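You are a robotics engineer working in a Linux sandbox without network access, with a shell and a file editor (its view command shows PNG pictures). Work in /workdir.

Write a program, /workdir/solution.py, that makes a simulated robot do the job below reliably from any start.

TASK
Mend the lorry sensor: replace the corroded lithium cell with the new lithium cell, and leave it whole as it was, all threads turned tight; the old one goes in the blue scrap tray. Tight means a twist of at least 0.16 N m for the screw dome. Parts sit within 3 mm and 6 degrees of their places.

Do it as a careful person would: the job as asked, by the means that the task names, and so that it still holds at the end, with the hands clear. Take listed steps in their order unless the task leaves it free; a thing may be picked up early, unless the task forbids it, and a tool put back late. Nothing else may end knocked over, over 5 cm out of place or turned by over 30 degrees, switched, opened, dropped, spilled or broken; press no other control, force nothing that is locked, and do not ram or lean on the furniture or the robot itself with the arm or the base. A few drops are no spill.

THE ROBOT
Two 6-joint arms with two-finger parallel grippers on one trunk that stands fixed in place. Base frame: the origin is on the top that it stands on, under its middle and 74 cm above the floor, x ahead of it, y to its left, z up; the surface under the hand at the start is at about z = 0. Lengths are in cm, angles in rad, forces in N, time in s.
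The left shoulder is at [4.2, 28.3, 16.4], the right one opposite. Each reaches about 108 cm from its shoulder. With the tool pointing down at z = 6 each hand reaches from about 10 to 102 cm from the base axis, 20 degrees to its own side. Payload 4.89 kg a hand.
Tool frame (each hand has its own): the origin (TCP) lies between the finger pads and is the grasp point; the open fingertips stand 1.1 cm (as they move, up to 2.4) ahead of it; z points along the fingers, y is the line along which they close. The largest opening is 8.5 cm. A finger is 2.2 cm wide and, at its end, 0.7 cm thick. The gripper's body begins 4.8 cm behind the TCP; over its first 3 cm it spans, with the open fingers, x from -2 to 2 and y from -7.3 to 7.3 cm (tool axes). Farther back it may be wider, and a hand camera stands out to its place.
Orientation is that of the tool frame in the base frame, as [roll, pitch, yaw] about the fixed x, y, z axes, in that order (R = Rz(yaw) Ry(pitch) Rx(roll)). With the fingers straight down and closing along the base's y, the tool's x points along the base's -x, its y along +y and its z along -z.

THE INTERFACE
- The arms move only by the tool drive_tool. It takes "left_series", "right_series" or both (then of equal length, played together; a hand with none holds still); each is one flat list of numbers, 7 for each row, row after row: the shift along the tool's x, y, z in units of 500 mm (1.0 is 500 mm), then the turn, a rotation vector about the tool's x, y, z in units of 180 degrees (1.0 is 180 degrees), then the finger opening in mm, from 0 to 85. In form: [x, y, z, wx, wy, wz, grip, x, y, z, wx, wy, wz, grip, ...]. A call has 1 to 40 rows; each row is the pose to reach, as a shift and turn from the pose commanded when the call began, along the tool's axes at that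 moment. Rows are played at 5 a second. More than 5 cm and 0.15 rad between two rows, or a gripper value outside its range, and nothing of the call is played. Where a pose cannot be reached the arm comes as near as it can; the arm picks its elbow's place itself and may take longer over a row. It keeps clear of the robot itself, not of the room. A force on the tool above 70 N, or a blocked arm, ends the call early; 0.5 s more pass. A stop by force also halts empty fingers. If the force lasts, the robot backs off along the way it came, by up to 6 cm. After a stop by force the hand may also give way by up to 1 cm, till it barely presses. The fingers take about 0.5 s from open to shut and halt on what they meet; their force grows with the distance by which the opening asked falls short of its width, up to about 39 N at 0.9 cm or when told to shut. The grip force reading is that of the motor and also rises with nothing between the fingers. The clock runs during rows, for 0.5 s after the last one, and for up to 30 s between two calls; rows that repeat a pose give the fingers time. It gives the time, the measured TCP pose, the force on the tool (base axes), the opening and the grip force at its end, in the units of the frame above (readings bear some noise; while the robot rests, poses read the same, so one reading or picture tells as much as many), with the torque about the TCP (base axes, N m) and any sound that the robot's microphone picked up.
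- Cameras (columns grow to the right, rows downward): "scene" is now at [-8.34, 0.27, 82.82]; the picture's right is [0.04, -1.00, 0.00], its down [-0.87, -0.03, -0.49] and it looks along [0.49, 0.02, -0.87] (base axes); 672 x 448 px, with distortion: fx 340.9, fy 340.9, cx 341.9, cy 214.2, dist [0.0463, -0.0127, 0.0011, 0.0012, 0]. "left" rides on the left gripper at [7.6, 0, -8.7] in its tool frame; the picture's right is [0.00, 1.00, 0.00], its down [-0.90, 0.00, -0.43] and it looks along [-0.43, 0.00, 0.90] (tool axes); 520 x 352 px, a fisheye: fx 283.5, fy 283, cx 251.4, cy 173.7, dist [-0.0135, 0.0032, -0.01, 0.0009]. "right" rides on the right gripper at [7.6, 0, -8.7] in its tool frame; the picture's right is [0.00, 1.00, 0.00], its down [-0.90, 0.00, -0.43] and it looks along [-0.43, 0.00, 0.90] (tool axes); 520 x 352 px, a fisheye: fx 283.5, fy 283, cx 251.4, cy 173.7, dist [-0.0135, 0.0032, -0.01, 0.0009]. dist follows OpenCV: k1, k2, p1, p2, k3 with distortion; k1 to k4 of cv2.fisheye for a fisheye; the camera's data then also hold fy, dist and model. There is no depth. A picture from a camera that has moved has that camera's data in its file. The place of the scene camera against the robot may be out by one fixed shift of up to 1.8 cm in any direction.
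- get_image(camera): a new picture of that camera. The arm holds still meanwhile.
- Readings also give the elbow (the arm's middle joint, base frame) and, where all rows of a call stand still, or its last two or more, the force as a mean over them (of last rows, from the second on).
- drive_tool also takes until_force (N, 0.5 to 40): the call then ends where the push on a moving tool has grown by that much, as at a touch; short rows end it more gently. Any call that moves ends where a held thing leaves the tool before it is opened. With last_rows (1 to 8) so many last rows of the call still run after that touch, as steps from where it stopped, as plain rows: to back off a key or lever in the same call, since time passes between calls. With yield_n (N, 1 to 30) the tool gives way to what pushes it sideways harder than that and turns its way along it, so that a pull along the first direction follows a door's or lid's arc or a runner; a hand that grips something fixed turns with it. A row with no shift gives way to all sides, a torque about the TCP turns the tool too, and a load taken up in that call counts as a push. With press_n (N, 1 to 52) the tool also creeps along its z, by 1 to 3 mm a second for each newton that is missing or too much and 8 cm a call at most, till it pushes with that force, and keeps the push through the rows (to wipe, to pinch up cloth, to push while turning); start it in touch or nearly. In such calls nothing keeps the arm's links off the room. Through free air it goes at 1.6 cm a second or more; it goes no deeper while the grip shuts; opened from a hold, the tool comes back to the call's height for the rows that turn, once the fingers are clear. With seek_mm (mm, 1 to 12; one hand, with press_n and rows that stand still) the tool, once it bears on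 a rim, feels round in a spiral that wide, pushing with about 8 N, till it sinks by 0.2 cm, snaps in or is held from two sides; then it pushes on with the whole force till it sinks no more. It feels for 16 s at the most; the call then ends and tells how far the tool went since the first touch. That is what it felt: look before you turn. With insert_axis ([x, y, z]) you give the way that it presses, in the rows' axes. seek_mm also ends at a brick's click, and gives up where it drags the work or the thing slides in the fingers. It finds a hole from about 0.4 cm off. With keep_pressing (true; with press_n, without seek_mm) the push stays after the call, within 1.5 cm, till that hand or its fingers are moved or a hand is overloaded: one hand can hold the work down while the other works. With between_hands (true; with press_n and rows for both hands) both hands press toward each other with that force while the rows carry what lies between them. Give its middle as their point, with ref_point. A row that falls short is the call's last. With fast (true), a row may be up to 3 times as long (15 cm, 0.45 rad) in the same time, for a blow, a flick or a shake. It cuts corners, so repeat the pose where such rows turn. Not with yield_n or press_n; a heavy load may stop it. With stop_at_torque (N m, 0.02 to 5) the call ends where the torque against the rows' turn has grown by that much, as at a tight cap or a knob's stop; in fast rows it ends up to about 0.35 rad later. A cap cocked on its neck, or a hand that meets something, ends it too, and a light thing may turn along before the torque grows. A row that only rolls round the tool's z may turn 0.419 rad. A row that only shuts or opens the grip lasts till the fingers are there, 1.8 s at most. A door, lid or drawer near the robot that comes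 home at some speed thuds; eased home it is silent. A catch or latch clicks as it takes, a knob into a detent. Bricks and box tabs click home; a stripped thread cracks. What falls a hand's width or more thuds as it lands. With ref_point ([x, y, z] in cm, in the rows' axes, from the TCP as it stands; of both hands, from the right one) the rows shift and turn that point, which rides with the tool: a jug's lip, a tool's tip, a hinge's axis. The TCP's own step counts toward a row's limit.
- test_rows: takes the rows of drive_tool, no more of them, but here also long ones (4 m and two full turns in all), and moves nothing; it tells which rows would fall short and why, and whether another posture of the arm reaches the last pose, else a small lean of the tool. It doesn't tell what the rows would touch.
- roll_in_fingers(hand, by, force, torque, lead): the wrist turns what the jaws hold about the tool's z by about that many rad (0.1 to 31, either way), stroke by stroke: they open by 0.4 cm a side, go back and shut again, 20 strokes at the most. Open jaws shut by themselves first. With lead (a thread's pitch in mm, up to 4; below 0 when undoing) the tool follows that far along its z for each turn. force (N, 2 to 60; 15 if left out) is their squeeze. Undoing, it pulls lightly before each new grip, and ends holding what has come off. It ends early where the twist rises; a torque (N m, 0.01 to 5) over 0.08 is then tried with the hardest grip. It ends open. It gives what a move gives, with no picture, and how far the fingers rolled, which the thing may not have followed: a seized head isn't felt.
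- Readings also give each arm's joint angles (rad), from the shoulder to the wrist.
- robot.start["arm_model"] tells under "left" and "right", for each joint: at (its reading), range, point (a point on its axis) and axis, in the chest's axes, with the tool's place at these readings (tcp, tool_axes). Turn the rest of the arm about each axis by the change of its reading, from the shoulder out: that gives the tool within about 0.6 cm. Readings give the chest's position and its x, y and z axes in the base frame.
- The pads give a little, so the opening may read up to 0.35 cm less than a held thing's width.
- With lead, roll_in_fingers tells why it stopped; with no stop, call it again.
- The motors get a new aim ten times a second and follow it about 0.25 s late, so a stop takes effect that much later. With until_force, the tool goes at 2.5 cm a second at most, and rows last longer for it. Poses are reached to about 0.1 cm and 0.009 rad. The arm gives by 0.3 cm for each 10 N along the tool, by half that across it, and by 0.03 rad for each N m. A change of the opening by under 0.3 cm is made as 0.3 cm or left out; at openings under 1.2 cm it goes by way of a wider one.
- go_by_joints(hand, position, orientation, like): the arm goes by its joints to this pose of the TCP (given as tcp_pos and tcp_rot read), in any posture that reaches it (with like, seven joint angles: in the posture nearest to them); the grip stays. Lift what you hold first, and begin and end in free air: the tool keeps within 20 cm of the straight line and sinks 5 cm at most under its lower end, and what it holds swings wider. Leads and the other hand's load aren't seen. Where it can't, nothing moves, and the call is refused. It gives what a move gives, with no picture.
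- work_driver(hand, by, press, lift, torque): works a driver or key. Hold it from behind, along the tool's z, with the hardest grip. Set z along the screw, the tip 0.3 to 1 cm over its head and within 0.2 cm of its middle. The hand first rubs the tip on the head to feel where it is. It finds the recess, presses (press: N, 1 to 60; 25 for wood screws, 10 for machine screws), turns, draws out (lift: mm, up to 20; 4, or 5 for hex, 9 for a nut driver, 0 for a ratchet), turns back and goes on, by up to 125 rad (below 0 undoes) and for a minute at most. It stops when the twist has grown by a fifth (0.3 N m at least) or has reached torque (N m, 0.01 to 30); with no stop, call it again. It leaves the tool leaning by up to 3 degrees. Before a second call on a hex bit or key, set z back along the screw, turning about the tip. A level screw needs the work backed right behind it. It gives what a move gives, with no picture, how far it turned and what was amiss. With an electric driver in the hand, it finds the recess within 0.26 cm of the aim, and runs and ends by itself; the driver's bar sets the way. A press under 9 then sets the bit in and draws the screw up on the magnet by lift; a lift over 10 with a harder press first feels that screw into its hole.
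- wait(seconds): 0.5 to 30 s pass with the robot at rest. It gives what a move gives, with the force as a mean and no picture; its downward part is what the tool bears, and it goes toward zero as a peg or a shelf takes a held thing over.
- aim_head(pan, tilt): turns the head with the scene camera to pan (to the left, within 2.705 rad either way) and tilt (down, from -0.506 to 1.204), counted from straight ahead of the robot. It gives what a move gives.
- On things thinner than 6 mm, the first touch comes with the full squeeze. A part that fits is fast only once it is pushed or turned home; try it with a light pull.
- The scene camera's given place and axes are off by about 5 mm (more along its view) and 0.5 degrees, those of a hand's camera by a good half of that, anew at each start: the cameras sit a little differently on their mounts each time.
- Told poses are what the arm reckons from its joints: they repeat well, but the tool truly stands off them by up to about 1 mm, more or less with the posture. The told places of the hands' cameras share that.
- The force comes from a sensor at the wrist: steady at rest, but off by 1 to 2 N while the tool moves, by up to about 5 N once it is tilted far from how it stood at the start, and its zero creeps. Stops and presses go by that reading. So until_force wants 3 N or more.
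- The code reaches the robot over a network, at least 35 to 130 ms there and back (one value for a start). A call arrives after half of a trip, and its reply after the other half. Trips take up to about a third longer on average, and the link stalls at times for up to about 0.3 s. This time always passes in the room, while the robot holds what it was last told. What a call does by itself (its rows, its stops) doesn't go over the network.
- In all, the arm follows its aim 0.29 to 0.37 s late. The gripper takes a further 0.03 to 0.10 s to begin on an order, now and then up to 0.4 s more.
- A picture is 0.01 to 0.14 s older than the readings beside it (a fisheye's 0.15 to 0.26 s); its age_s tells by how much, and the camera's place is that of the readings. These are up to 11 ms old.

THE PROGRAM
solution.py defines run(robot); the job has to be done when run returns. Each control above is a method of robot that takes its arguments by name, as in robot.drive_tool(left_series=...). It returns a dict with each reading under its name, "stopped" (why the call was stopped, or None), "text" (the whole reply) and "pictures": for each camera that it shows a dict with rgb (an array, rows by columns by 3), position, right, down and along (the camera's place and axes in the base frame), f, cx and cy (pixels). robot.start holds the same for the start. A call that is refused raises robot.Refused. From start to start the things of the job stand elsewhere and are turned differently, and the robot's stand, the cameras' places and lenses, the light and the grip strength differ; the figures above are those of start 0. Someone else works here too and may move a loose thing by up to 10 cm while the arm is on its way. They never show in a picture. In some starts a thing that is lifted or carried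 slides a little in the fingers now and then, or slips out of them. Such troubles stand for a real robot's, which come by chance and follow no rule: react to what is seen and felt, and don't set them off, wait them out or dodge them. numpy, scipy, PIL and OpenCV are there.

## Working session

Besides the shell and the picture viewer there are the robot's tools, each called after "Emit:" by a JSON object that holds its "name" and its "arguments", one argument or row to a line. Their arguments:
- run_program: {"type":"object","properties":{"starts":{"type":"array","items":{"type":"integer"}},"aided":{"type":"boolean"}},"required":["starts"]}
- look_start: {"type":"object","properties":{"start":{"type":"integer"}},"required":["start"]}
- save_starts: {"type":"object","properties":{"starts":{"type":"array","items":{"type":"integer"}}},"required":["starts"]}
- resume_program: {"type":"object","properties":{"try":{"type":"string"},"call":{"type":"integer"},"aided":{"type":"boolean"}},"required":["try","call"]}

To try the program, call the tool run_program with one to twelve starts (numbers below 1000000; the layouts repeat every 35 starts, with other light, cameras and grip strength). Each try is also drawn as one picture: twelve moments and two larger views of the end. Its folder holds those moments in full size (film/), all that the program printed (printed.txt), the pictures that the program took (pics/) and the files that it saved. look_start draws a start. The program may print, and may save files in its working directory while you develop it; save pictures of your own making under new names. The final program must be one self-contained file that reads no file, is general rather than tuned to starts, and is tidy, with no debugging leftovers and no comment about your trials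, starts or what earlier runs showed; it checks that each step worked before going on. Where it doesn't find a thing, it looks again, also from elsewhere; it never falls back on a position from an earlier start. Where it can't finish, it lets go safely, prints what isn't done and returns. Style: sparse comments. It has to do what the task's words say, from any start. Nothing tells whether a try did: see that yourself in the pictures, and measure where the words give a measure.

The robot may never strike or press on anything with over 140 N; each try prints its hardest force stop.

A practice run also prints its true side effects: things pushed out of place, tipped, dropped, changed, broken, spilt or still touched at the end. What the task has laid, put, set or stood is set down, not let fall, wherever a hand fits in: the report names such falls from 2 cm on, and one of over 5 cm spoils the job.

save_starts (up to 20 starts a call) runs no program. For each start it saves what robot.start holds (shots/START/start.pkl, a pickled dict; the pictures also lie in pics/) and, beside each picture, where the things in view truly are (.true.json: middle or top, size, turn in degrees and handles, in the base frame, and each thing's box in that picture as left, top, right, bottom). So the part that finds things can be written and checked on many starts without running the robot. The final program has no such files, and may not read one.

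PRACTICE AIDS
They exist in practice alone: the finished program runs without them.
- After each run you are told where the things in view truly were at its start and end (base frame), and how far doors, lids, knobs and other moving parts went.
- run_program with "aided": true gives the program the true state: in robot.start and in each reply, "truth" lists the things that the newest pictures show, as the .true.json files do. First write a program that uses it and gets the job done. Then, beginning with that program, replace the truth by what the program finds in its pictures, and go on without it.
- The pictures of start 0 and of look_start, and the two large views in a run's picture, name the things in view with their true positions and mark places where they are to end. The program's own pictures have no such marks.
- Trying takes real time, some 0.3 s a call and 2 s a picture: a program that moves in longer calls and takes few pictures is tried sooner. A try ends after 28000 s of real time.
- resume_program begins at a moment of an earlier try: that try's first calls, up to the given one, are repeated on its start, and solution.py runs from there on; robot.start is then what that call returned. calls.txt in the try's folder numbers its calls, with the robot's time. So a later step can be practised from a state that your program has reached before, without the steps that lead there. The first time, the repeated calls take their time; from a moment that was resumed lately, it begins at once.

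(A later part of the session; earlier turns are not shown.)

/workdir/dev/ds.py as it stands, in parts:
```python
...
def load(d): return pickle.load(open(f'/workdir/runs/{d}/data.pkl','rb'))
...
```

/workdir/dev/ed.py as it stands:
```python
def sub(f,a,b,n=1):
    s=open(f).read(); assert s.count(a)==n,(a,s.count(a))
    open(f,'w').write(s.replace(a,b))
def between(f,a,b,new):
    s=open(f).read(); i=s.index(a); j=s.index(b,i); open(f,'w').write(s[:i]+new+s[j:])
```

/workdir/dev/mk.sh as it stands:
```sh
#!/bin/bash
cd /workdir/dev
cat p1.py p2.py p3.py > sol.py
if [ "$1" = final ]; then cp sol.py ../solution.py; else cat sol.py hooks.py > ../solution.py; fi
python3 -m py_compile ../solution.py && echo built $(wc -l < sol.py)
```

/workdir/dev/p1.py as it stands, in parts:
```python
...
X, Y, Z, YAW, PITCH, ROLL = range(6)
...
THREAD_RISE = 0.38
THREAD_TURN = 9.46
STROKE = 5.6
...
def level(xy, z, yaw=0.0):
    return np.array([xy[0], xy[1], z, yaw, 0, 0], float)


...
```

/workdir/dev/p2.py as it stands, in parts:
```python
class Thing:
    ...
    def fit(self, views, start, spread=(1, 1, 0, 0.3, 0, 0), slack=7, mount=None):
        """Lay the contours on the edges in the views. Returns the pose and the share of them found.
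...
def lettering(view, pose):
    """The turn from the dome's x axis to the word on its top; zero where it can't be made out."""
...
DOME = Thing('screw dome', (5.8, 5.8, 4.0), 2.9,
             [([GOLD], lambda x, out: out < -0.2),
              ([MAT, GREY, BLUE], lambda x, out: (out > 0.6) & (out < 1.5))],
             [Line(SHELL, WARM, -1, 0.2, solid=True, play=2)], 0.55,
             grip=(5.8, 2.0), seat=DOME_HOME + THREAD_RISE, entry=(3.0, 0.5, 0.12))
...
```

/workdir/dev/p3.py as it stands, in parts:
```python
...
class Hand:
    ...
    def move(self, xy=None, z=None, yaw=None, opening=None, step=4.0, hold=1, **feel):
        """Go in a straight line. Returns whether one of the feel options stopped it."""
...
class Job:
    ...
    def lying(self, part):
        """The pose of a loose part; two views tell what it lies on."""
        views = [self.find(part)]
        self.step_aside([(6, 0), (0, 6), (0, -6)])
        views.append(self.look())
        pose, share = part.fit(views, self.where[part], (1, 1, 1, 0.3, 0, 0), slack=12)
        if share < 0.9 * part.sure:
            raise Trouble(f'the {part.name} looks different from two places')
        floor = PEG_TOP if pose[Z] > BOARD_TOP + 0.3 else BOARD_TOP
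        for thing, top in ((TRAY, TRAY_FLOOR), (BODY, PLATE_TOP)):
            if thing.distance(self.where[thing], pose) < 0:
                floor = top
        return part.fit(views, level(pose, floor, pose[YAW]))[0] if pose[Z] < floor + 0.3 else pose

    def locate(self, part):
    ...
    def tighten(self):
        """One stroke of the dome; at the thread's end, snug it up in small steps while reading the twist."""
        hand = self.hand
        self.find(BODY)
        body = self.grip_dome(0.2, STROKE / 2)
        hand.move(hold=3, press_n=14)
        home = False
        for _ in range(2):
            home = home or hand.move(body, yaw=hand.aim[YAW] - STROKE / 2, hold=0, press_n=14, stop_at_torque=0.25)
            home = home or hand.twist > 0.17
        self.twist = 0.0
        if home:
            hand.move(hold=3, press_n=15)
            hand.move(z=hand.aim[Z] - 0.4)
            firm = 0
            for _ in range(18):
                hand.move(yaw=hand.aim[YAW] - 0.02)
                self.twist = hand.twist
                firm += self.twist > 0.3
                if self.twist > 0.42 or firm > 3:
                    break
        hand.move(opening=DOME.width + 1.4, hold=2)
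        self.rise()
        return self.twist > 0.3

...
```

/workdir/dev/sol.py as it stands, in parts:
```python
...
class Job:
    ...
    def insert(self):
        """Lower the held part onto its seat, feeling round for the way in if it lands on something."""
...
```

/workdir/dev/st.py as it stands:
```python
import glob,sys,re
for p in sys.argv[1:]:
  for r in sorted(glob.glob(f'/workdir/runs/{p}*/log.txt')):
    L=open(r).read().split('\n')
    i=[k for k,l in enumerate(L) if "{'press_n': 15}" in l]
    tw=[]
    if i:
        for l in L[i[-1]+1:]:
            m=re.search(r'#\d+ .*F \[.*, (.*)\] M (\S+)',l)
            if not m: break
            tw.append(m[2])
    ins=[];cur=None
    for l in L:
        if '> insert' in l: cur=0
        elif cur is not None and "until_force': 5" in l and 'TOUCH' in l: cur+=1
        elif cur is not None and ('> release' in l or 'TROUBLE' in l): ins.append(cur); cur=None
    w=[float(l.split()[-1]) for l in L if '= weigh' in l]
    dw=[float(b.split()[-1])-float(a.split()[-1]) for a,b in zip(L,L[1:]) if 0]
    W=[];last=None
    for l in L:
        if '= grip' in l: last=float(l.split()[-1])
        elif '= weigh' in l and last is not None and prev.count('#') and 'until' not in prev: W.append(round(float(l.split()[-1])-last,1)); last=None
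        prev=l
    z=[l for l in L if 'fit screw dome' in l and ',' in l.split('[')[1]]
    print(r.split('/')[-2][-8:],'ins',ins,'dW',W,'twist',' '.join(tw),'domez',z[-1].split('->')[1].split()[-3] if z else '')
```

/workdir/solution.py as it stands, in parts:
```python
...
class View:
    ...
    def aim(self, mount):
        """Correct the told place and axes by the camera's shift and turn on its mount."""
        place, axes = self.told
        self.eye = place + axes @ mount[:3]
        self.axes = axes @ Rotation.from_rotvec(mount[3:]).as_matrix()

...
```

```bash
cd /workdir/dev; python3 - <<'E'
from ed import *
sub('p3.py','''        return part.fit(views, level(pose, floor, pose[YAW]))[0] if pose[Z] < floor + 0.3 else pose
''','''        if pose[Z] < floor + 0.3:
            pose = part.fit(views, level(pose, floor, pose[YAW]))[0]
        if part is DOME:
            pose[YAW] += lettering(views[0], pose)
        return pose
''')
sub('p1.py','THREAD_TURN = 9.46','THREAD_TURN = 3 * np.pi')
E
./mk.sh
```

```text
built 972
```

Emit:
{"name": "run_program", "arguments": {
  "starts": [230,232,236,237,238,239,240,241,242,243,244,245],
  "aided": true
}}

```text
start 230: the program ran to its end; ended at 463 s after 287 calls; force stops 0; side effects: none; picture: runs/029_start230/film.png
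truly, at the start (base frame, cm): lorry sensor body middle [26.8, 0.6, 3.2], turned -119.0 degrees; new lithium cell middle [37.9, -8.2, 2.3], turned -90.0 degrees; screw dome middle [26.8, 0.6, 4.4], turned -119.0 degrees; blue scrap tray top [30.0, -19.2, 1.5], turned -90.0 degrees; lorry sensor leaflet middle [59.8, 4.0, 13.3], turned -90.0 degrees; scrap tray middle [30.0, -19.2, 2.3], turned -90.0 degrees; green parts board middle [31.8, 6.8, 1.0], turned -90.0 degrees
truly, at the end (base frame, cm): lorry sensor body middle [26.7, 0.5, 3.2], turned -117.0 degrees; new lithium cell middle [26.7, 0.5, 3.5], turned -117.0 degrees; screw dome middle [26.7, 0.5, 4.4], turned -116.0 degrees; corroded lithium cell middle [30.0, -19.1, 1.9], turned -118.0 degrees; blue scrap tray top [30.0, -19.2, 1.5], turned -90.0 degrees; scrap tray middle [30.0, -19.2, 2.3], turned -90.0 degrees; green parts board middle [31.8, 6.8, 1.0], turned -90.0 degrees; lorry sensor leaflet middle [59.8, 4.0, 13.3], turned -90.0 degrees
The sensor is mended, its dome tightened to 0.47 N m; the corroded cell is in the tray.
t=463 pics 62

start 232: the program ran to its end; ended at 474 s after 293 calls; force stops 0; side effects: none; picture: runs/029_start232/film.png
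truly, at the start (base frame, cm): lorry sensor body middle [21.8, 8.2, 3.2], turned -81.0 degrees; new lithium cell middle [37.9, -6.7, 2.3], turned -89.0 degrees; screw dome middle [21.8, 8.2, 4.4], turned -81.0 degrees; blue scrap tray top [30.1, -17.8, 1.5], turned -89.0 degrees; lorry sensor leaflet middle [59.8, 9.0, 13.3], turned -90.0 degrees; scrap tray middle [30.1, -17.8, 2.3], turned -89.0 degrees; green parts board middle [31.6, 8.2, 1.0], turned -89.0 degrees
truly, at the end (base frame, cm): lorry sensor body middle [21.5, 8.3, 3.2], turned -78.0 degrees; new lithium cell middle [21.5, 8.3, 3.5], turned -77.0 degrees; screw dome middle [21.5, 8.3, 4.4], turned -78.0 degrees; corroded lithium cell middle [30.1, -17.9, 1.9], turned -80.0 degrees; blue scrap tray top [30.1, -17.8, 1.5], turned -89.0 degrees; scrap tray middle [30.1, -17.8, 2.3], turned -89.0 degrees; green parts board middle [31.6, 8.2, 1.0], turned -89.0 degrees; lorry sensor leaflet middle [59.8, 9.0, 13.3], turned -90.0 degrees
The sensor is mended, its dome tightened to 0.43 N m; the corroded cell is in the tray.
t=474 pics 63

start 236: the program ran to its end; ended at 444 s after 288 calls; force stops 0; side effects: none; picture: runs/029_start236/film.png
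truly, at the start (base frame, cm): lorry sensor body middle [36.8, 20.7, 3.2], turned -127.0 degrees; new lithium cell middle [39.0, -1.0, 2.3], turned -90.0 degrees; screw dome middle [36.8, 20.7, 4.4], turned -127.0 degrees; blue scrap tray top [31.0, -12.0, 1.5], turned -90.0 degrees; lorry sensor leaflet middle [59.8, 14.0, 13.3], turned -90.0 degrees; scrap tray middle [31.0, -12.0, 2.3], turned -90.0 degrees; green parts board middle [33.0, 14.0, 1.0], turned -90.0 degrees
truly, at the end (base frame, cm): lorry sensor body middle [36.8, 20.9, 3.2], turned -125.0 degrees; new lithium cell middle [36.8, 20.9, 3.5], turned -126.0 degrees; screw dome middle [36.8, 20.9, 4.4], turned -123.0 degrees; corroded lithium cell middle [31.2, -12.1, 1.9], turned -126.0 degrees; blue scrap tray top [31.0, -12.0, 1.5], turned -90.0 degrees; scrap tray middle [31.0, -12.0, 2.3], turned -90.0 degrees; green parts board middle [33.0, 14.0, 1.0], turned -90.0 degrees; lorry sensor leaflet middle [59.8, 14.0, 13.3], turned -90.0 degrees
The sensor is mended, its dome tightened to 0.83 N m; the corroded cell is in the tray.
t=444 pics 64

start 237: the program ran to its end; ended at 454 s after 292 calls; force stops 0; side effects: none; picture: runs/029_start237/film.png
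truly, at the start (base frame, cm): lorry sensor body middle [42.5, 14.1, 3.2], turned -60.0 degrees; new lithium cell middle [39.0, -1.0, 2.3], turned -90.0 degrees; screw dome middle [42.5, 14.1, 4.4], turned -60.0 degrees; blue scrap tray top [29.3, -2.2, 1.5], turned -153.0 degrees; lorry sensor leaflet middle [59.8, 14.0, 13.3], turned -90.0 degrees; scrap tray middle [29.3, -2.2, 2.3], turned -153.0 degrees; green parts board middle [33.0, 14.0, 1.0], turned -90.0 degrees
truly, at the end (base frame, cm): lorry sensor body middle [42.6, 14.2, 3.2], turned -57.0 degrees; new lithium cell middle [42.5, 14.2, 3.5], turned 0.0 degrees; screw dome middle [42.6, 14.2, 4.4], turned -58.0 degrees; corroded lithium cell middle [29.4, -2.4, 1.9], turned -60.0 degrees; blue scrap tray top [29.3, -2.2, 1.5], turned -153.0 degrees; scrap tray middle [29.3, -2.2, 2.3], turned -153.0 degrees; green parts board middle [33.0, 14.0, 1.0], turned -90.0 degrees; lorry sensor leaflet middle [59.8, 14.0, 13.3], turned -90.0 degrees
The sensor is mended, its dome tightened to 0.45 N m; the corroded cell is in the tray.
t=454 pics 62

start 238: the program ran to its end; ended at 472 s after 290 calls; force stops 0; side effects: none; picture: runs/029_start238/film.png
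truly, at the start (base frame, cm): lorry sensor body middle [29.5, 19.5, 3.2], turned -53.0 degrees; new lithium cell middle [39.0, -1.0, 2.3], turned -90.0 degrees; screw dome middle [29.5, 19.5, 4.4], turned -53.0 degrees; blue scrap tray top [31.0, -12.0, 1.5], turned -90.0 degrees; lorry sensor leaflet middle [60.2, 12.2, 13.3], turned -90.0 degrees; green parts board middle [33.0, 14.0, 1.0], turned -90.0 degrees; scrap tray middle [31.0, -12.0, 2.3], turned -90.0 degrees
truly, at the end (base frame, cm): lorry sensor body middle [29.4, 19.8, 3.2], turned -52.0 degrees; new lithium cell middle [29.4, 19.8, 3.5], turned -52.0 degrees; screw dome middle [29.4, 19.8, 4.4], turned -50.0 degrees; corroded lithium cell middle [31.1, -12.0, 1.9], turned -65.0 degrees; blue scrap tray top [31.0, -12.0, 1.5], turned -90.0 degrees; scrap tray middle [31.0, -12.0, 2.3], turned -90.0 degrees; green parts board middle [33.0, 14.0, 1.0], turned -90.0 degrees; lorry sensor leaflet middle [60.2, 12.2, 13.3], turned -90.0 degrees
The sensor is mended, its dome tightened to 0.46 N m; the corroded cell is in the tray.
t=472 pics 62

start 239: the program ran to its end; ended at 441 s after 290 calls; force stops 0; side effects: none; picture: runs/029_start239/film.png
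truly, at the start (base frame, cm): lorry sensor body middle [29.6, -0.6, 3.2], turned -143.0 degrees; new lithium cell middle [37.8, -9.3, 2.3], turned -90.0 degrees; screw dome middle [29.6, -0.6, 4.4], turned -143.0 degrees; blue scrap tray top [29.8, -20.3, 1.5], turned -90.0 degrees; lorry sensor leaflet middle [59.8, 9.0, 13.3], turned -90.0 degrees
truly, at the end (base frame, cm): lorry sensor body middle [29.5, -0.4, 3.2], turned -142.0 degrees; new lithium cell middle [29.5, -0.3, 3.5], turned -141.0 degrees; screw dome middle [29.5, -0.4, 4.4], turned -142.0 degrees; corroded lithium cell middle [29.9, -20.3, 1.9], turned -143.0 degrees; blue scrap tray top [29.8, -20.3, 1.5], turned -90.0 degrees; scrap tray middle [29.8, -20.3, 2.3], turned -90.0 degrees; green parts board middle [31.7, 5.7, 1.0], turned -90.0 degrees; lorry sensor leaflet middle [59.8, 9.0, 13.3], turned -90.0 degrees
The sensor is mended, its dome tightened to 0.48 N m; the corroded cell is in the tray.
t=441 pics 62

start 240: the program ran to its end; ended at 481 s after 316 calls; force stops 0; side effects: none; picture: runs/029_start240/film.png
truly, at the start (base frame, cm): lorry sensor body middle [27.9, -2.9, 3.2], turned -127.0 degrees; new lithium cell middle [38.4, -5.1, 2.3], turned -90.0 degrees; screw dome middle [27.9, -2.9, 4.4], turned -127.0 degrees; blue scrap tray top [30.4, -16.1, 1.5], turned -90.0 degrees; lorry sensor leaflet middle [59.8, 9.0, 13.3], turned -90.0 degrees; scrap tray middle [30.4, -16.1, 2.3], turned -90.0 degrees; green parts board middle [32.4, 9.9, 1.0], turned -90.0 degrees
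truly, at the end (base frame, cm): lorry sensor body middle [28.0, -2.9, 3.2], turned -124.0 degrees; new lithium cell middle [28.0, -2.9, 3.5], turned -125.0 degrees; screw dome middle [28.0, -2.9, 4.4], turned -123.0 degrees; corroded lithium cell middle [30.3, -16.2, 1.9], turned -120.0 degrees; blue scrap tray top [30.4, -16.1, 1.5], turned -90.0 degrees; scrap tray middle [30.4, -16.1, 2.3], turned -90.0 degrees; green parts board middle [32.4, 9.9, 1.0], turned -90.0 degrees; lorry sensor leaflet middle [59.8, 9.0, 13.3], turned -90.0 degrees
t=281 TROUBLE the cell clamp has slid in the fingers
The sensor is mended, its dome tightened to 0.38 N m; the corroded cell is in the tray.
t=481 pics 69

start 241: the program ran to its end; ended at 546 s after 316 calls; force stops 0; side effects: none; picture: runs/029_start241/film.png
truly, at the start (base frame, cm): lorry sensor body middle [29.2, 12.4, 3.2], turned -55.0 degrees; new lithium cell middle [39.0, -6.0, 2.3], turned -90.0 degrees; screw dome middle [29.2, 12.4, 4.4], turned -55.0 degrees; blue scrap tray top [31.0, -17.0, 1.5], turned -90.0 degrees; lorry sensor leaflet middle [59.9, 6.5, 13.3], turned -90.0 degrees; scrap tray middle [31.0, -17.0, 2.3], turned -90.0 degrees; green parts board middle [33.0, 9.0, 1.0], turned -90.0 degrees
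truly, at the end (base frame, cm): lorry sensor body middle [28.2, 2.4, 3.2], turned -40.0 degrees; new lithium cell middle [28.2, 2.4, 3.5], turned -40.0 degrees; screw dome middle [28.2, 2.4, 4.4], turned -40.0 degrees; corroded lithium cell middle [31.1, -17.0, 1.9], turned -44.0 degrees; blue scrap tray top [31.0, -17.0, 1.5], turned -90.0 degrees; scrap tray middle [31.0, -17.0, 2.3], turned -90.0 degrees; green parts board middle [33.0, 9.0, 1.0], turned -90.0 degrees; lorry sensor leaflet middle [59.9, 6.5, 13.3], turned -90.0 degrees
The sensor is mended, its dome tightened to 0.70 N m; the corroded cell is in the tray.
t=546 pics 70

start 242: the program ran to its end; ended at 519 s after 317 calls; force stops 0; side effects: none; picture: runs/029_start242/film.png
truly, at the start (base frame, cm): lorry sensor body middle [33.2, 14.6, 3.2], turned -34.0 degrees; new lithium cell middle [39.0, -6.0, 2.3], turned -90.0 degrees; screw dome middle [33.2, 14.6, 4.4], turned -34.0 degrees; blue scrap tray top [29.4, -4.8, 1.5], turned 117.0 degrees; lorry sensor leaflet middle [60.2, 7.9, 13.3], turned -90.0 degrees; scrap tray middle [29.4, -4.8, 2.3], turned 117.0 degrees; green parts board middle [33.0, 9.0, 1.0], turned -90.0 degrees
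truly, at the end (base frame, cm): lorry sensor body middle [33.3, 14.9, 3.2], turned -32.0 degrees; new lithium cell middle [33.3, 14.9, 3.5], turned 26.0 degrees; screw dome middle [33.3, 14.9, 4.4], turned -32.0 degrees; corroded lithium cell middle [29.3, -4.9, 1.9], turned -33.0 degrees; blue scrap tray top [29.4, -4.8, 1.5], turned 117.0 degrees; scrap tray middle [29.4, -4.8, 2.3], turned 117.0 degrees; green parts board middle [33.0, 9.0, 1.0], turned -90.0 degrees; lorry sensor leaflet middle [60.2, 7.9, 13.3], turned -90.0 degrees
The sensor is mended, its dome tightened to 0.48 N m; the corroded cell is in the tray.
t=519 pics 63

start 243: the program ran to its end; ended at 482 s after 293 calls; force stops 0; side effects: none; picture: runs/029_start243/film.png
truly, at the start (base frame, cm): lorry sensor body middle [39.0, 8.8, 3.2], turned -110.0 degrees; new lithium cell middle [38.4, -1.6, 2.3], turned -90.0 degrees; screw dome middle [39.0, 8.8, 4.4], turned -110.0 degrees; blue scrap tray top [30.3, -12.5, 1.5], turned -90.0 degrees; lorry sensor leaflet middle [59.9, 7.7, 13.3], turned -90.0 degrees; green parts board middle [32.5, 13.4, 1.0], turned -90.0 degrees; scrap tray middle [30.3, -12.5, 2.3], turned -90.0 degrees
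truly, at the end (base frame, cm): lorry sensor body middle [39.1, 8.9, 3.2], turned -107.0 degrees; new lithium cell middle [39.1, 8.9, 3.5], turned -108.0 degrees; screw dome middle [39.1, 8.9, 4.4], turned -108.0 degrees; corroded lithium cell middle [30.2, -12.7, 1.9], turned -108.0 degrees; blue scrap tray top [30.3, -12.5, 1.5], turned -90.0 degrees; scrap tray middle [30.3, -12.5, 2.3], turned -90.0 degrees; green parts board middle [32.5, 13.4, 1.0], turned -90.0 degrees; lorry sensor leaflet middle [59.9, 7.7, 13.3], turned -90.0 degrees
The sensor is mended, its dome tightened to 0.32 N m; the corroded cell is in the tray.
t=482 pics 63

start 244: the program ran to its end; ended at 485 s after 318 calls; force stops 0; side effects: none; picture: runs/029_start244/film.png
truly, at the start (base frame, cm): lorry sensor body middle [40.2, -1.5, 3.2], turned -98.0 degrees; new lithium cell middle [38.2, -13.1, 2.3], turned -91.0 degrees; screw dome middle [40.2, -1.5, 4.4], turned -98.0 degrees; blue scrap tray top [30.1, -24.1, 1.5], turned -91.0 degrees; lorry sensor leaflet middle [59.8, 4.0, 13.3], turned -90.0 degrees; green parts board middle [32.4, 1.9, 1.0], turned -91.0 degrees
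truly, at the end (base frame, cm): lorry sensor body middle [40.5, -1.4, 3.2], turned -95.0 degrees; new lithium cell middle [40.5, -1.4, 3.5], turned -129.0 degrees; screw dome middle [40.5, -1.4, 4.4], turned -95.0 degrees; corroded lithium cell middle [30.0, -23.9, 1.9], turned -97.0 degrees; blue scrap tray top [30.1, -24.0, 1.5], turned -91.0 degrees; scrap tray middle [30.1, -24.0, 2.3], turned -91.0 degrees; green parts board middle [32.4, 1.9, 1.0], turned -91.0 degrees; lorry sensor leaflet middle [59.8, 4.0, 13.3], turned -90.0 degrees
t=251 TROUBLE the new cell has slid in the fingers
The sensor is mended, its dome tightened to 0.51 N m; the corroded cell is in the tray.
t=485 pics 69

start 245: the program ran to its end; ended at 467 s after 295 calls; force stops 0; side effects: none; picture: runs/029_start245/film.png
truly, at the start (base frame, cm): lorry sensor body middle [26.9, -1.4, 3.2], turned -105.0 degrees; new lithium cell middle [37.9, -7.0, 2.3], turned -90.0 degrees; screw dome middle [26.9, -1.4, 4.4], turned -105.0 degrees; blue scrap tray top [29.8, -18.0, 1.5], turned -90.0 degrees; lorry sensor leaflet middle [59.9, 4.7, 13.3], turned -90.0 degrees; green parts board middle [31.9, 8.0, 1.0], turned -90.0 degrees
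truly, at the end (base frame, cm): lorry sensor body middle [27.2, -1.2, 3.2], turned -102.0 degrees; new lithium cell middle [27.2, -1.2, 3.5], turned -102.0 degrees; screw dome middle [27.2, -1.2, 4.4], turned -100.0 degrees; corroded lithium cell middle [29.8, -18.0, 1.9], turned -104.0 degrees; blue scrap tray top [29.8, -17.9, 1.5], turned -90.0 degrees; scrap tray middle [29.8, -17.9, 2.3], turned -90.0 degrees; green parts board middle [31.9, 8.1, 1.0], turned -90.0 degrees; lorry sensor leaflet middle [59.9, 4.7, 13.3], turned -90.0 degrees
The sensor is mended, its dome tightened to 0.38 N m; the corroded cell is in the tray.
t=467 pics 63
```

```bash
cd /workdir/dev; python3 st.py 029 028 | cut -c1-170; grep "spot.*sensor body" ../runs/029_start241/log.txt | cut -c1-120 | head -8; grep -A7 "press_n': 15" ../runs/029_start236/log.txt | cut -c1-120;  grep -B2 "press_n': 15" ../runs/029_start236/log.txt | cut -c1-160
```

```text
start230 ins [1, 1, 1, 1] dW [1.5, 0.8, 0.9, 0.3] twist -0.01 0.25 0.47 domez 1.1
start232 ins [1, 1, 1, 1] dW [1.2, 1.2, 0.7, 0.8] twist 0.03 0.31 0.34 0.43 domez 2.33
start236 ins [1, 1, 1, 1] dW [1.1, 0.4, 0.8, 0.1] twist -0.02 0.32 0.83 domez 2.34
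start237 ins [1, 1, 1, 1] dW [1.0, 0.8, 1.1, 1.5] twist 0.01 0.26 0.27 0.28 0.29 0.4 0.45 domez 2.35
start238 ins [1, 1, 1, 1] dW [0.2, 1.6, 0.4, 1.0] twist 0.04 0.29 0.33 0.42 0.46 domez 2.34
start239 ins [1, 1, 1, 1] dW [1.0, 1.5, 1.1, 0.4] twist -0.03 0.23 0.32 0.31 0.33 0.48 domez 2.35
start240 ins [1, 0, 1, 1, 1] dW [1.2, 0.7, 0.6, 0.5] twist -0.03 0.23 0.33 0.31 0.37 0.38 domez 2.33
start241 ins [1, 1, 1, 1] dW [0.7, 0.6, 0.8, 0.3] twist -0.09 0.27 0.4 0.7 domez 2.35
start242 ins [4, 1, 1, 1] dW [1.0, 0.0, 0.8, 0.5] twist -0.06 0.25 0.29 0.35 0.28 0.4 0.48 domez 2.36
start243 ins [1, 1, 1, 1] dW [0.8, 0.6, 0.9, 0.8] twist 0.04 0.31 0.29 0.28 0.36 0.4 0.32 domez 2.33
start244 ins [0, 1, 1, 1, 1] dW [0.8, 0.3, 0.5, 1.1] twist 0.08 0.28 0.28 0.33 0.51 domez 2.37
start245 ins [1, 1, 1, 1] dW [1.2, 0.1, 0.3, 0.5] twist -0.02 0.22 0.36 0.34 0.35 0.38 domez 2.32
start224 ins [1, 1, 1, 1] dW [0.5, 0.3, 0.1, 1.3] twist 0.0 0.35 0.58 domez 2.35
start225 ins [1, 1, 1, 1] dW [1.2, 1.3, 0.6, 0.7] twist -0.1 0.01 0.22 0.24 0.24 0.26 0.24 0.24 0.25 0.37 0.48 domez 2.38
start226 ins [3, 2, 1, 1] dW [1.0, 1.3, 0.5, 0.2] twist -0.01 0.28 0.29 0.29 0.43 domez 2.3
start227 ins [1, 1, 0, 1, 1] dW [0.2, 0.7, 0.7, -0.3] twist -0.05 0.26 0.3 0.31 0.37 0.52 domez 2.34
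start228 ins [1, 1, 1, 1] dW [1.8, 1.0, 0.5, 0.4] twist -0.16 0.29 0.47 domez 2.34
start229 ins [1, 1, 1, 1] dW [0.9, 0.5, 1.0, 0.7] twist 0.2 0.58 domez 2.3
start230 ins [1, 1, 1, 1] dW [0.8, 0.8, 0.8, -0.2] twist -0.02 0.31 0.28 0.3 0.39 0.36 0.43 domez 2.34
start231 ins [2, 1, 1, 1] dW [0.7, 0.6, 0.6, 0.3] twist -0.06 0.15 0.29 0.36 0.43 domez 2.34
start232 ins [1, 1, 3, 1] dW [0.9, 1.2, 0.2, 1.0] twist -0.05 0.2 0.3 0.3 0.29 0.31 0.37 0.45 domez 2.33
start233 ins [1, 0, 1, 1, 1] dW [1.0, 1.0, 0.3, 0.0] twist -0.02 0.28 0.31 0.39 0.4 0.41 domez 2.35
start234 ins [1, 1, 1, 1] dW [1.1, 0.0, 1.1, 0.4] twist -0.01 0.17 0.25 0.3 0.43 domez 2.35
start235 ins [1, 1, 1, 1] dW [1.2, 1.1, 0.3, 0.5] twist -0.02 0.18 0.3 0.3 0.41 0.4 0.43 domez 2.37
   8.5   = spot view0 sensor body [33.   8.5] 43 -> [29.19 11.93  1.1   2.19]
  40.4    = spot view8 sensor body [29.2  12.42  1.1   2.19] 12 -> [29.22 12.42  1.1   2.2 ]
  76.7    = spot view9 sensor body [29.22 12.42  1.1   2.2 ] 12 -> [29.2  12.45  1.1   2.2 ]
 113.3     = spot view10 sensor body [29.2  12.45  1.1   2.2 ] 12 -> [29.21 12.49  1.1   2.21]
 160.3     = spot view19 sensor body [29.21 12.49  1.1   2.21] 12 -> [28.06  2.04  1.1   2.38]
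 162.1     = spot view20 sensor body [28.06  2.04  1.1   2.38] 12 -> [28.05  2.11  1.1   2.38]
 203.3     = spot view25 sensor body [28.05  2.11  1.1   2.38] 12 -> [28.06  2.15  1.1   2.38]
 246.4     = spot view30 sensor body [28.06  2.15  1.1   2.38] 12 -> [28.1   2.17  1.1   2.38]
 413.8      #269 {'press_n': 15} [36.83, 20.8, 6.32] y-0.09 F [-3.0, -4.1, 15.8] M -0.1 op 5.77  
 414.9      #270  [36.85, 20.82, 6.31] y-0.09 F [-4.4, -5.9, 21.9] M -0.02 op 5.77  
 415.9      #271  [36.86, 20.84, 6.31] y-0.10 F [-4.2, -5.8, 22.0] M 0.32 op 5.77  
 417.0      #272  [36.86, 20.84, 6.32] y-0.10 F [-3.2, -2.5, 21.6] M 0.83 op 5.77  
 421.3  > inspect
 424.0    = spot view59 sensor body [36.71 20.73  1.1   0.94] 12 -> [36.78 20.83  1.1   0.95]
 424.0        shares 1.00 1.00
 424.0   = find sensor body -> view59
 409.7      #267 {'press_n': 14, 'stop_at_torque': 0.25} [36.8, 20.84, 6.34] y0.92 F [0.4, -0.3, 12.0] M 0.01 op 5.77  
 412.3      #268 {'press_n': 14, 'stop_at_torque': 0.25} [36.82, 20.79, 6.33] y-0.09 F [-0.7, 0.0, 0.7] M -0.13 op 5.77 stopped in row 9 (right hand): the torqu
 413.8      #269 {'press_n': 15} [36.83, 20.8, 6.32] y-0.09 F [-3.0, -4.1, 15.8] M -0.1 op 5.77  
```

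```bash
cd /workdir/dev; python3 - <<'E'
from ed import *
sub('p3.py','''            for _ in range(18):
                hand.move(yaw=hand.aim[YAW] - 0.02)''','''            for _ in range(30):
                hand.move(yaw=hand.aim[YAW] - 0.012)''')
sub('p3.py','''                firm += self.twist > 0.3
                if self.twist > 0.42 or firm > 3:''','''                firm += self.twist > 0.33
                if self.twist > 0.42 or firm > 7:''')
E
./mk.sh final; python3 -m pyflakes ../solution.py; grep -n "#" ../solution.py; grep -n "open(\|pickle\|truth" ../solution.py; sed -n '/def tighten/,/def inspect/p' ../solution.py
```

```text
built 972
6:# Lengths are in cm. A pose is [x, y, z, yaw, pitch, roll] of the middle of a thing's underside.
456:            self.aim[Z] = self.pose[Z]  # pressing leaves the arm's own aim lower than it was told
492:    # Seeing
596:                turn = np.pi if apart(self.where[thing], guess) < 1.5 else 0  # glare depends on the side
668:    # Moving
798:    # Steps of the job
    def tighten(self):
        """One stroke of the dome; at the thread's end, snug it up in small steps while reading the twist."""
        hand = self.hand
        self.find(BODY)
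        body = self.grip_dome(0.2, STROKE / 2)
        hand.move(hold=3, press_n=14)
        home = False
        for _ in range(2):
            home = home or hand.move(body, yaw=hand.aim[YAW] - STROKE / 2, hold=0, press_n=14, stop_at_torque=0.25)
            home = home or hand.twist > 0.17
        self.twist = 0.0
        if home:
            hand.move(hold=3, press_n=15)
            hand.move(z=hand.aim[Z] - 0.4)
            firm = 0
            for _ in range(30):
                hand.move(yaw=hand.aim[YAW] - 0.012)
                self.twist = hand.twist
                firm += self.twist > 0.33
                if self.twist > 0.42 or firm > 7:
                    break
        hand.move(opening=DOME.width + 1.4, hold=2)
        self.rise()
        return self.twist > 0.3
    def inspect(self):
python3.13: No module named pyflakes
```

Emit:
{"name": "run_program", "arguments": {
  "starts": [301,302,303,304,305,306,307,308,309,310,311,312]
}}

```text
start 301: the program ran to its end; ended at 488 s after 305 calls; force stops 0; side effects: none; picture: runs/030_start301/film.png
truly, at the start (base frame, cm): lorry sensor body middle [37.6, 9.2, 3.2], turned -62.0 degrees; new lithium cell middle [38.5, -9.4, 2.3], turned -89.0 degrees; screw dome middle [37.6, 9.2, 4.4], turned -62.0 degrees; blue scrap tray top [30.6, -20.5, 1.5], turned -89.0 degrees; lorry sensor leaflet middle [59.8, 4.0, 13.3], turned -90.0 degrees; scrap tray middle [30.6, -20.5, 2.3], turned -89.0 degrees; green parts board middle [32.3, 5.5, 1.0], turned -89.0 degrees
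truly, at the end (base frame, cm): lorry sensor body middle [37.8, 9.3, 3.2], turned -62.0 degrees; new lithium cell middle [37.8, 9.3, 3.5], turned -62.0 degrees; screw dome middle [37.8, 9.3, 4.4], turned -62.0 degrees; corroded lithium cell middle [30.4, -20.5, 1.9], turned -62.0 degrees; blue scrap tray top [30.6, -20.5, 1.5], turned -89.0 degrees; scrap tray middle [30.6, -20.5, 2.3], turned -89.0 degrees; green parts board middle [32.3, 5.5, 1.0], turned -89.0 degrees; lorry sensor leaflet middle [59.8, 4.0, 13.3], turned -90.0 degrees
The sensor is mended, its dome tightened to 0.43 N m; the corroded cell is in the tray.

start 302: the program ran to its end; ended at 481 s after 297 calls; force stops 0; side effects: none; picture: runs/030_start302/film.png
truly, at the start (base frame, cm): lorry sensor body middle [21.8, 8.2, 3.2], turned -81.0 degrees; new lithium cell middle [37.9, -6.7, 2.3], turned -89.0 degrees; screw dome middle [21.8, 8.2, 4.4], turned -81.0 degrees; blue scrap tray top [30.1, -17.8, 1.5], turned -89.0 degrees; lorry sensor leaflet middle [59.8, 9.0, 13.3], turned -90.0 degrees; scrap tray middle [30.1, -17.8, 2.3], turned -89.0 degrees; green parts board middle [31.6, 8.2, 1.0], turned -89.0 degrees
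truly, at the end (base frame, cm): lorry sensor body middle [21.8, 8.5, 3.2], turned -78.0 degrees; new lithium cell middle [21.8, 8.5, 3.5], turned -77.0 degrees; screw dome middle [21.8, 8.5, 4.4], turned -77.0 degrees; corroded lithium cell middle [30.1, -17.8, 1.9], turned -80.0 degrees; blue scrap tray top [30.1, -17.8, 1.5], turned -89.0 degrees; scrap tray middle [30.1, -17.8, 2.3], turned -89.0 degrees; green parts board middle [31.7, 8.3, 1.0], turned -89.0 degrees; lorry sensor leaflet middle [59.8, 9.0, 13.3], turned -90.0 degrees
The sensor is mended, its dome tightened to 0.43 N m; the corroded cell is in the tray.

start 303: the program ran to its end; ended at 464 s after 294 calls; force stops 0; side effects: none; picture: runs/030_start303/film.png
truly, at the start (base frame, cm): lorry sensor body middle [34.0, 8.2, 3.2], turned -81.0 degrees; new lithium cell middle [38.3, -2.6, 2.3], turned -91.0 degrees; screw dome middle [34.0, 8.2, 4.4], turned -81.0 degrees; blue scrap tray top [30.2, -13.5, 1.5], turned -91.0 degrees; lorry sensor leaflet middle [59.8, 14.0, 13.3], turned -90.0 degrees; green parts board middle [32.5, 12.5, 1.0], turned -91.0 degrees; scrap tray middle [30.2, -13.5, 2.3], turned -91.0 degrees
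truly, at the end (base frame, cm): lorry sensor body middle [34.0, 8.5, 3.2], turned -78.0 degrees; new lithium cell middle [33.9, 8.5, 3.5], turned -79.0 degrees; screw dome middle [34.0, 8.5, 4.4], turned -79.0 degrees; corroded lithium cell middle [30.2, -13.6, 1.9], turned -80.0 degrees; blue scrap tray top [30.2, -13.5, 1.5], turned -91.0 degrees; scrap tray middle [30.2, -13.5, 2.3], turned -91.0 degrees; green parts board middle [32.5, 12.5, 1.0], turned -91.0 degrees; lorry sensor leaflet middle [59.8, 14.0, 13.3], turned -90.0 degrees
The sensor is mended, its dome tightened to 0.46 N m; the corroded cell is in the tray.

start 304: the program ran to its end; ended at 446 s after 292 calls; force stops 0; side effects: none; picture: runs/030_start304/film.png
truly, at the start (base frame, cm): lorry sensor body middle [32.4, 15.0, 3.2], turned -65.0 degrees; new lithium cell middle [37.3, -5.4, 2.3], turned -91.0 degrees; screw dome middle [32.4, 15.0, 4.4], turned -65.0 degrees; blue scrap tray top [29.1, -16.3, 1.5], turned -91.0 degrees; lorry sensor leaflet middle [60.3, 11.9, 13.3], turned -90.0 degrees; green parts board middle [31.5, 9.6, 1.0], turned -91.0 degrees; scrap tray middle [29.1, -16.3, 2.3], turned -91.0 degrees
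truly, at the end (base frame, cm): lorry sensor body middle [32.5, 15.3, 3.2], turned -64.0 degrees; new lithium cell middle [32.5, 15.3, 3.5], turned -65.0 degrees; screw dome middle [32.5, 15.3, 4.4], turned -63.0 degrees; corroded lithium cell middle [29.3, -16.5, 1.9], turned -65.0 degrees; blue scrap tray top [29.1, -16.3, 1.5], turned -91.0 degrees; scrap tray middle [29.1, -16.3, 2.3], turned -91.0 degrees; green parts board middle [31.5, 9.7, 1.0], turned -91.0 degrees; lorry sensor leaflet middle [60.3, 11.9, 13.3], turned -90.0 degrees
The sensor is mended, its dome tightened to 0.66 N m; the corroded cell is in the tray.

start 305: the program ran to its end; ended at 477 s after 299 calls; force stops 0; side effects: none; picture: runs/030_start305/film.png
truly, at the start (base frame, cm): lorry sensor body middle [29.8, 17.0, 3.2], turned -137.0 degrees; new lithium cell middle [39.0, -6.0, 2.3], turned -90.0 degrees; screw dome middle [29.8, 17.0, 4.4], turned -137.0 degrees; blue scrap tray top [31.0, -17.0, 1.5], turned -90.0 degrees; lorry sensor leaflet middle [59.8, 9.0, 13.3], turned -90.0 degrees; scrap tray middle [31.0, -17.0, 2.3], turned -90.0 degrees; green parts board middle [33.0, 9.0, 1.0], turned -90.0 degrees
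truly, at the end (base frame, cm): lorry sensor body middle [29.9, 17.1, 3.2], turned -137.0 degrees; new lithium cell middle [29.9, 17.1, 3.5], turned -137.0 degrees; screw dome middle [29.9, 17.1, 4.4], turned -135.0 degrees; corroded lithium cell middle [31.1, -17.0, 1.9], turned -137.0 degrees; blue scrap tray top [31.0, -17.0, 1.5], turned -90.0 degrees; scrap tray middle [31.0, -17.0, 2.3], turned -90.0 degrees; green parts board middle [33.0, 9.0, 1.0], turned -90.0 degrees; lorry sensor leaflet middle [59.8, 9.0, 13.3], turned -90.0 degrees
The sensor is mended, its dome tightened to 0.53 N m; the corroded cell is in the tray.

start 306: the program ran to its end; ended at 462 s after 285 calls; force stops 0; side effects: none; picture: runs/030_start306/film.png
truly, at the start (base frame, cm): lorry sensor body middle [36.8, 20.7, 3.2], turned -127.0 degrees; new lithium cell middle [39.0, -1.0, 2.3], turned -90.0 degrees; screw dome middle [36.8, 20.7, 4.4], turned -127.0 degrees; blue scrap tray top [31.0, -12.0, 1.5], turned -90.0 degrees; lorry sensor leaflet middle [59.8, 14.0, 13.3], turned -90.0 degrees; scrap tray middle [31.0, -12.0, 2.3], turned -90.0 degrees; green parts board middle [33.0, 14.0, 1.0], turned -90.0 degrees
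truly, at the end (base frame, cm): lorry sensor body middle [36.8, 20.8, 3.2], turned -125.0 degrees; new lithium cell middle [36.8, 20.8, 3.5], turned -112.0 degrees; screw dome middle [36.8, 20.8, 4.4], turned -126.0 degrees; corroded lithium cell middle [30.9, -12.1, 1.9], turned -116.0 degrees; blue scrap tray top [31.0, -12.0, 1.5], turned -90.0 degrees; scrap tray middle [31.0, -12.0, 2.3], turned -90.0 degrees; green parts board middle [33.0, 14.0, 1.0], turned -90.0 degrees; lorry sensor leaflet middle [59.8, 14.0, 13.3], turned -90.0 degrees
The sensor is mended, its dome tightened to 0.64 N m; the corroded cell is in the tray.

start 307: the program ran to its end; ended at 469 s after 294 calls; force stops 0; side effects: none; picture: runs/030_start307/film.png
truly, at the start (base frame, cm): lorry sensor body middle [42.5, 14.1, 3.2], turned -60.0 degrees; new lithium cell middle [39.0, -1.0, 2.3], turned -90.0 degrees; screw dome middle [42.5, 14.1, 4.4], turned -60.0 degrees; blue scrap tray top [29.3, -2.2, 1.5], turned -153.0 degrees; lorry sensor leaflet middle [59.8, 14.0, 13.3], turned -90.0 degrees; scrap tray middle [29.3, -2.2, 2.3], turned -153.0 degrees; green parts board middle [33.0, 14.0, 1.0], turned -90.0 degrees
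truly, at the end (base frame, cm): lorry sensor body middle [42.6, 14.1, 3.2], turned -58.0 degrees; new lithium cell middle [42.6, 14.1, 3.5], turned 0.0 degrees; screw dome middle [42.6, 14.1, 4.4], turned -56.0 degrees; corroded lithium cell middle [29.4, -2.3, 1.9], turned -59.0 degrees; blue scrap tray top [29.3, -2.2, 1.5], turned -153.0 degrees; scrap tray middle [29.3, -2.2, 2.3], turned -153.0 degrees; green parts board middle [33.0, 14.0, 1.0], turned -90.0 degrees; lorry sensor leaflet middle [59.8, 14.0, 13.3], turned -90.0 degrees
The sensor is mended, its dome tightened to 0.43 N m; the corroded cell is in the tray.

start 308: the program ran to its end; ended at 452 s after 291 calls; force stops 0; side effects: none; picture: runs/030_start308/film.png
truly, at the start (base frame, cm): lorry sensor body middle [29.5, 19.5, 3.2], turned -53.0 degrees; new lithium cell middle [39.0, -1.0, 2.3], turned -90.0 degrees; screw dome middle [29.5, 19.5, 4.4], turned -53.0 degrees; blue scrap tray top [31.0, -12.0, 1.5], turned -90.0 degrees; lorry sensor leaflet middle [60.2, 12.2, 13.3], turned -90.0 degrees; scrap tray middle [31.0, -12.0, 2.3], turned -90.0 degrees; green parts board middle [33.0, 14.0, 1.0], turned -90.0 degrees
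truly, at the end (base frame, cm): lorry sensor body middle [29.5, 19.8, 3.2], turned -51.0 degrees; new lithium cell middle [29.5, 19.8, 3.5], turned -51.0 degrees; screw dome middle [29.5, 19.8, 4.4], turned -52.0 degrees; corroded lithium cell middle [31.1, -12.0, 1.9], turned -52.0 degrees; blue scrap tray top [31.0, -12.0, 1.5], turned -90.0 degrees; scrap tray middle [31.0, -12.0, 2.3], turned -90.0 degrees; green parts board middle [33.0, 14.0, 1.0], turned -90.0 degrees; lorry sensor leaflet middle [60.2, 12.2, 13.3], turned -90.0 degrees
The sensor is mended, its dome tightened to 0.57 N m; the corroded cell is in the tray.

start 309: the program ran to its end; ended at 445 s after 307 calls; force stops 0; side effects: none; picture: runs/030_start309/film.png
truly, at the start (base frame, cm): lorry sensor body middle [29.6, -0.6, 3.2], turned -143.0 degrees; new lithium cell middle [37.8, -9.3, 2.3], turned -90.0 degrees; screw dome middle [29.6, -0.6, 4.4], turned -143.0 degrees; blue scrap tray top [29.8, -20.3, 1.5], turned -90.0 degrees; lorry sensor leaflet middle [59.8, 9.0, 13.3], turned -90.0 degrees; scrap tray middle [29.8, -20.3, 2.3], turned -90.0 degrees; green parts board middle [31.7, 5.7, 1.0], turned -90.0 degrees
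truly, at the end (base frame, cm): lorry sensor body middle [29.7, -0.4, 3.2], turned -140.0 degrees; new lithium cell middle [29.6, -0.4, 3.5], turned -139.0 degrees; screw dome middle [29.7, -0.4, 4.4], turned -139.0 degrees; corroded lithium cell middle [29.9, -20.4, 1.9], turned -142.0 degrees; blue scrap tray top [29.8, -20.3, 1.5], turned -90.0 degrees; scrap tray middle [29.8, -20.3, 2.3], turned -90.0 degrees; green parts board middle [31.7, 5.7, 1.0], turned -90.0 degrees; lorry sensor leaflet middle [59.8, 9.0, 13.3], turned -90.0 degrees
The sensor is mended, its dome tightened to 0.53 N m; the corroded cell is in the tray.

start 310: the program ran to its end; ended at 462 s after 306 calls; force stops 0; side effects: none; picture: runs/030_start310/film.png
truly, at the start (base frame, cm): lorry sensor body middle [27.9, -2.9, 3.2], turned -127.0 degrees; new lithium cell middle [38.4, -5.1, 2.3], turned -90.0 degrees; screw dome middle [27.9, -2.9, 4.4], turned -127.0 degrees; blue scrap tray top [30.4, -16.1, 1.5], turned -90.0 degrees; lorry sensor leaflet middle [59.8, 9.0, 13.3], turned -90.0 degrees; green parts board middle [32.4, 9.9, 1.0], turned -90.0 degrees; scrap tray middle [30.4, -16.1, 2.3], turned -90.0 degrees
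truly, at the end (base frame, cm): lorry sensor body middle [27.9, -2.7, 3.2], turned -126.0 degrees; new lithium cell middle [28.0, -2.7, 3.5], turned -125.0 degrees; screw dome middle [27.9, -2.7, 4.4], turned -126.0 degrees; corroded lithium cell middle [30.3, -16.2, 1.9], turned -126.0 degrees; blue scrap tray top [30.4, -16.1, 1.5], turned -90.0 degrees; scrap tray middle [30.4, -16.1, 2.3], turned -90.0 degrees; green parts board middle [32.4, 9.9, 1.0], turned -90.0 degrees; lorry sensor leaflet middle [59.8, 9.0, 13.3], turned -90.0 degrees
The sensor is mended, its dome tightened to 0.47 N m; the corroded cell is in the tray.

start 311: the program ran to its end; ended at 487 s after 293 calls; force stops 0; side effects: none; picture: runs/030_start311/film.png
truly, at the start (base frame, cm): lorry sensor body middle [29.2, 12.4, 3.2], turned -55.0 degrees; new lithium cell middle [39.0, -6.0, 2.3], turned -90.0 degrees; screw dome middle [29.2, 12.4, 4.4], turned -55.0 degrees; blue scrap tray top [31.0, -17.0, 1.5], turned -90.0 degrees; lorry sensor leaflet middle [59.9, 6.5, 13.3], turned -90.0 degrees; scrap tray middle [31.0, -17.0, 2.3], turned -90.0 degrees; green parts board middle [33.0, 9.0, 1.0], turned -90.0 degrees
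truly, at the end (base frame, cm): lorry sensor body middle [29.2, 13.0, 3.2], turned -50.0 degrees; new lithium cell middle [29.2, 13.0, 3.5], turned -51.0 degrees; screw dome middle [29.2, 13.0, 4.4], turned -51.0 degrees; corroded lithium cell middle [31.0, -17.0, 1.9], turned -49.0 degrees; blue scrap tray top [31.0, -17.0, 1.5], turned -90.0 degrees; scrap tray middle [31.0, -17.0, 2.3], turned -90.0 degrees; green parts board middle [33.0, 9.0, 1.0], turned -90.0 degrees; lorry sensor leaflet middle [59.9, 6.5, 13.3], turned -90.0 degrees
The sensor is mended, its dome tightened to 0.43 N m; the corroded cell is in the tray.

start 312: the program ran to its end; ended at 506 s after 308 calls; force stops 0; side effects: none; picture: runs/030_start312/film.png
truly, at the start (base frame, cm): lorry sensor body middle [33.2, 14.6, 3.2], turned -34.0 degrees; new lithium cell middle [39.0, -6.0, 2.3], turned -90.0 degrees; screw dome middle [33.2, 14.6, 4.4], turned -34.0 degrees; blue scrap tray top [29.4, -4.8, 1.5], turned 117.0 degrees; lorry sensor leaflet middle [60.2, 7.9, 13.3], turned -90.0 degrees; scrap tray middle [29.4, -4.8, 2.3], turned 117.0 degrees; green parts board middle [33.0, 9.0, 1.0], turned -90.0 degrees
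truly, at the end (base frame, cm): lorry sensor body middle [33.1, 15.0, 3.2], turned -31.0 degrees; new lithium cell middle [33.1, 15.0, 3.5], turned 29.0 degrees; screw dome middle [33.1, 15.0, 4.4], turned -29.0 degrees; corroded lithium cell middle [29.4, -5.0, 1.9], turned -34.0 degrees; blue scrap tray top [29.4, -4.8, 1.5], turned 117.0 degrees; scrap tray middle [29.4, -4.8, 2.3], turned 117.0 degrees; green parts board middle [33.0, 9.0, 1.0], turned -90.0 degrees; lorry sensor leaflet middle [60.2, 7.9, 13.3], turned -90.0 degrees
The sensor is mended, its dome tightened to 0.52 N m; the corroded cell is in the tray.
```

```bash
cd /workdir/runs; cmp 030_start301/solution.py ../solution.py && echo same; ls 030_start301/pics | head -4; for d in 030_*; do echo -n "${d: -3}:$(grep -c get_image $d/calls.txt) "; done; echo; cat > /workdir/dev/u9.py <<'E'
import glob,json,sys,cv2,numpy as np
sys.path.insert(0,'/workdir/dev')
from sol import *
rows=[]
for r in sorted(glob.glob(f'/workdir/runs/{sys.argv[1]}*')):
    fs=sorted(glob.glob(r+'/pics/*right.png'))
    J=[json.load(open(f[:-4]+'.json')) for f in fs]
    if not rows: print(len(fs),J[5].keys())
    rows.append((r,fs,J))
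E
python3 /workdir/dev/u9.py 030
```

```text
same
000_left.json
000_left.png
000_right.json
000_right.png
301:63 302:63 303:63 304:63 305:63 306:62 307:62 308:62 309:65 310:65 311:62 312:63 
64 dict_keys(['position', 'right', 'down', 'along', 'f', 'cx', 'cy', 'fy', 'dist', 'model', 'age_s'])
```

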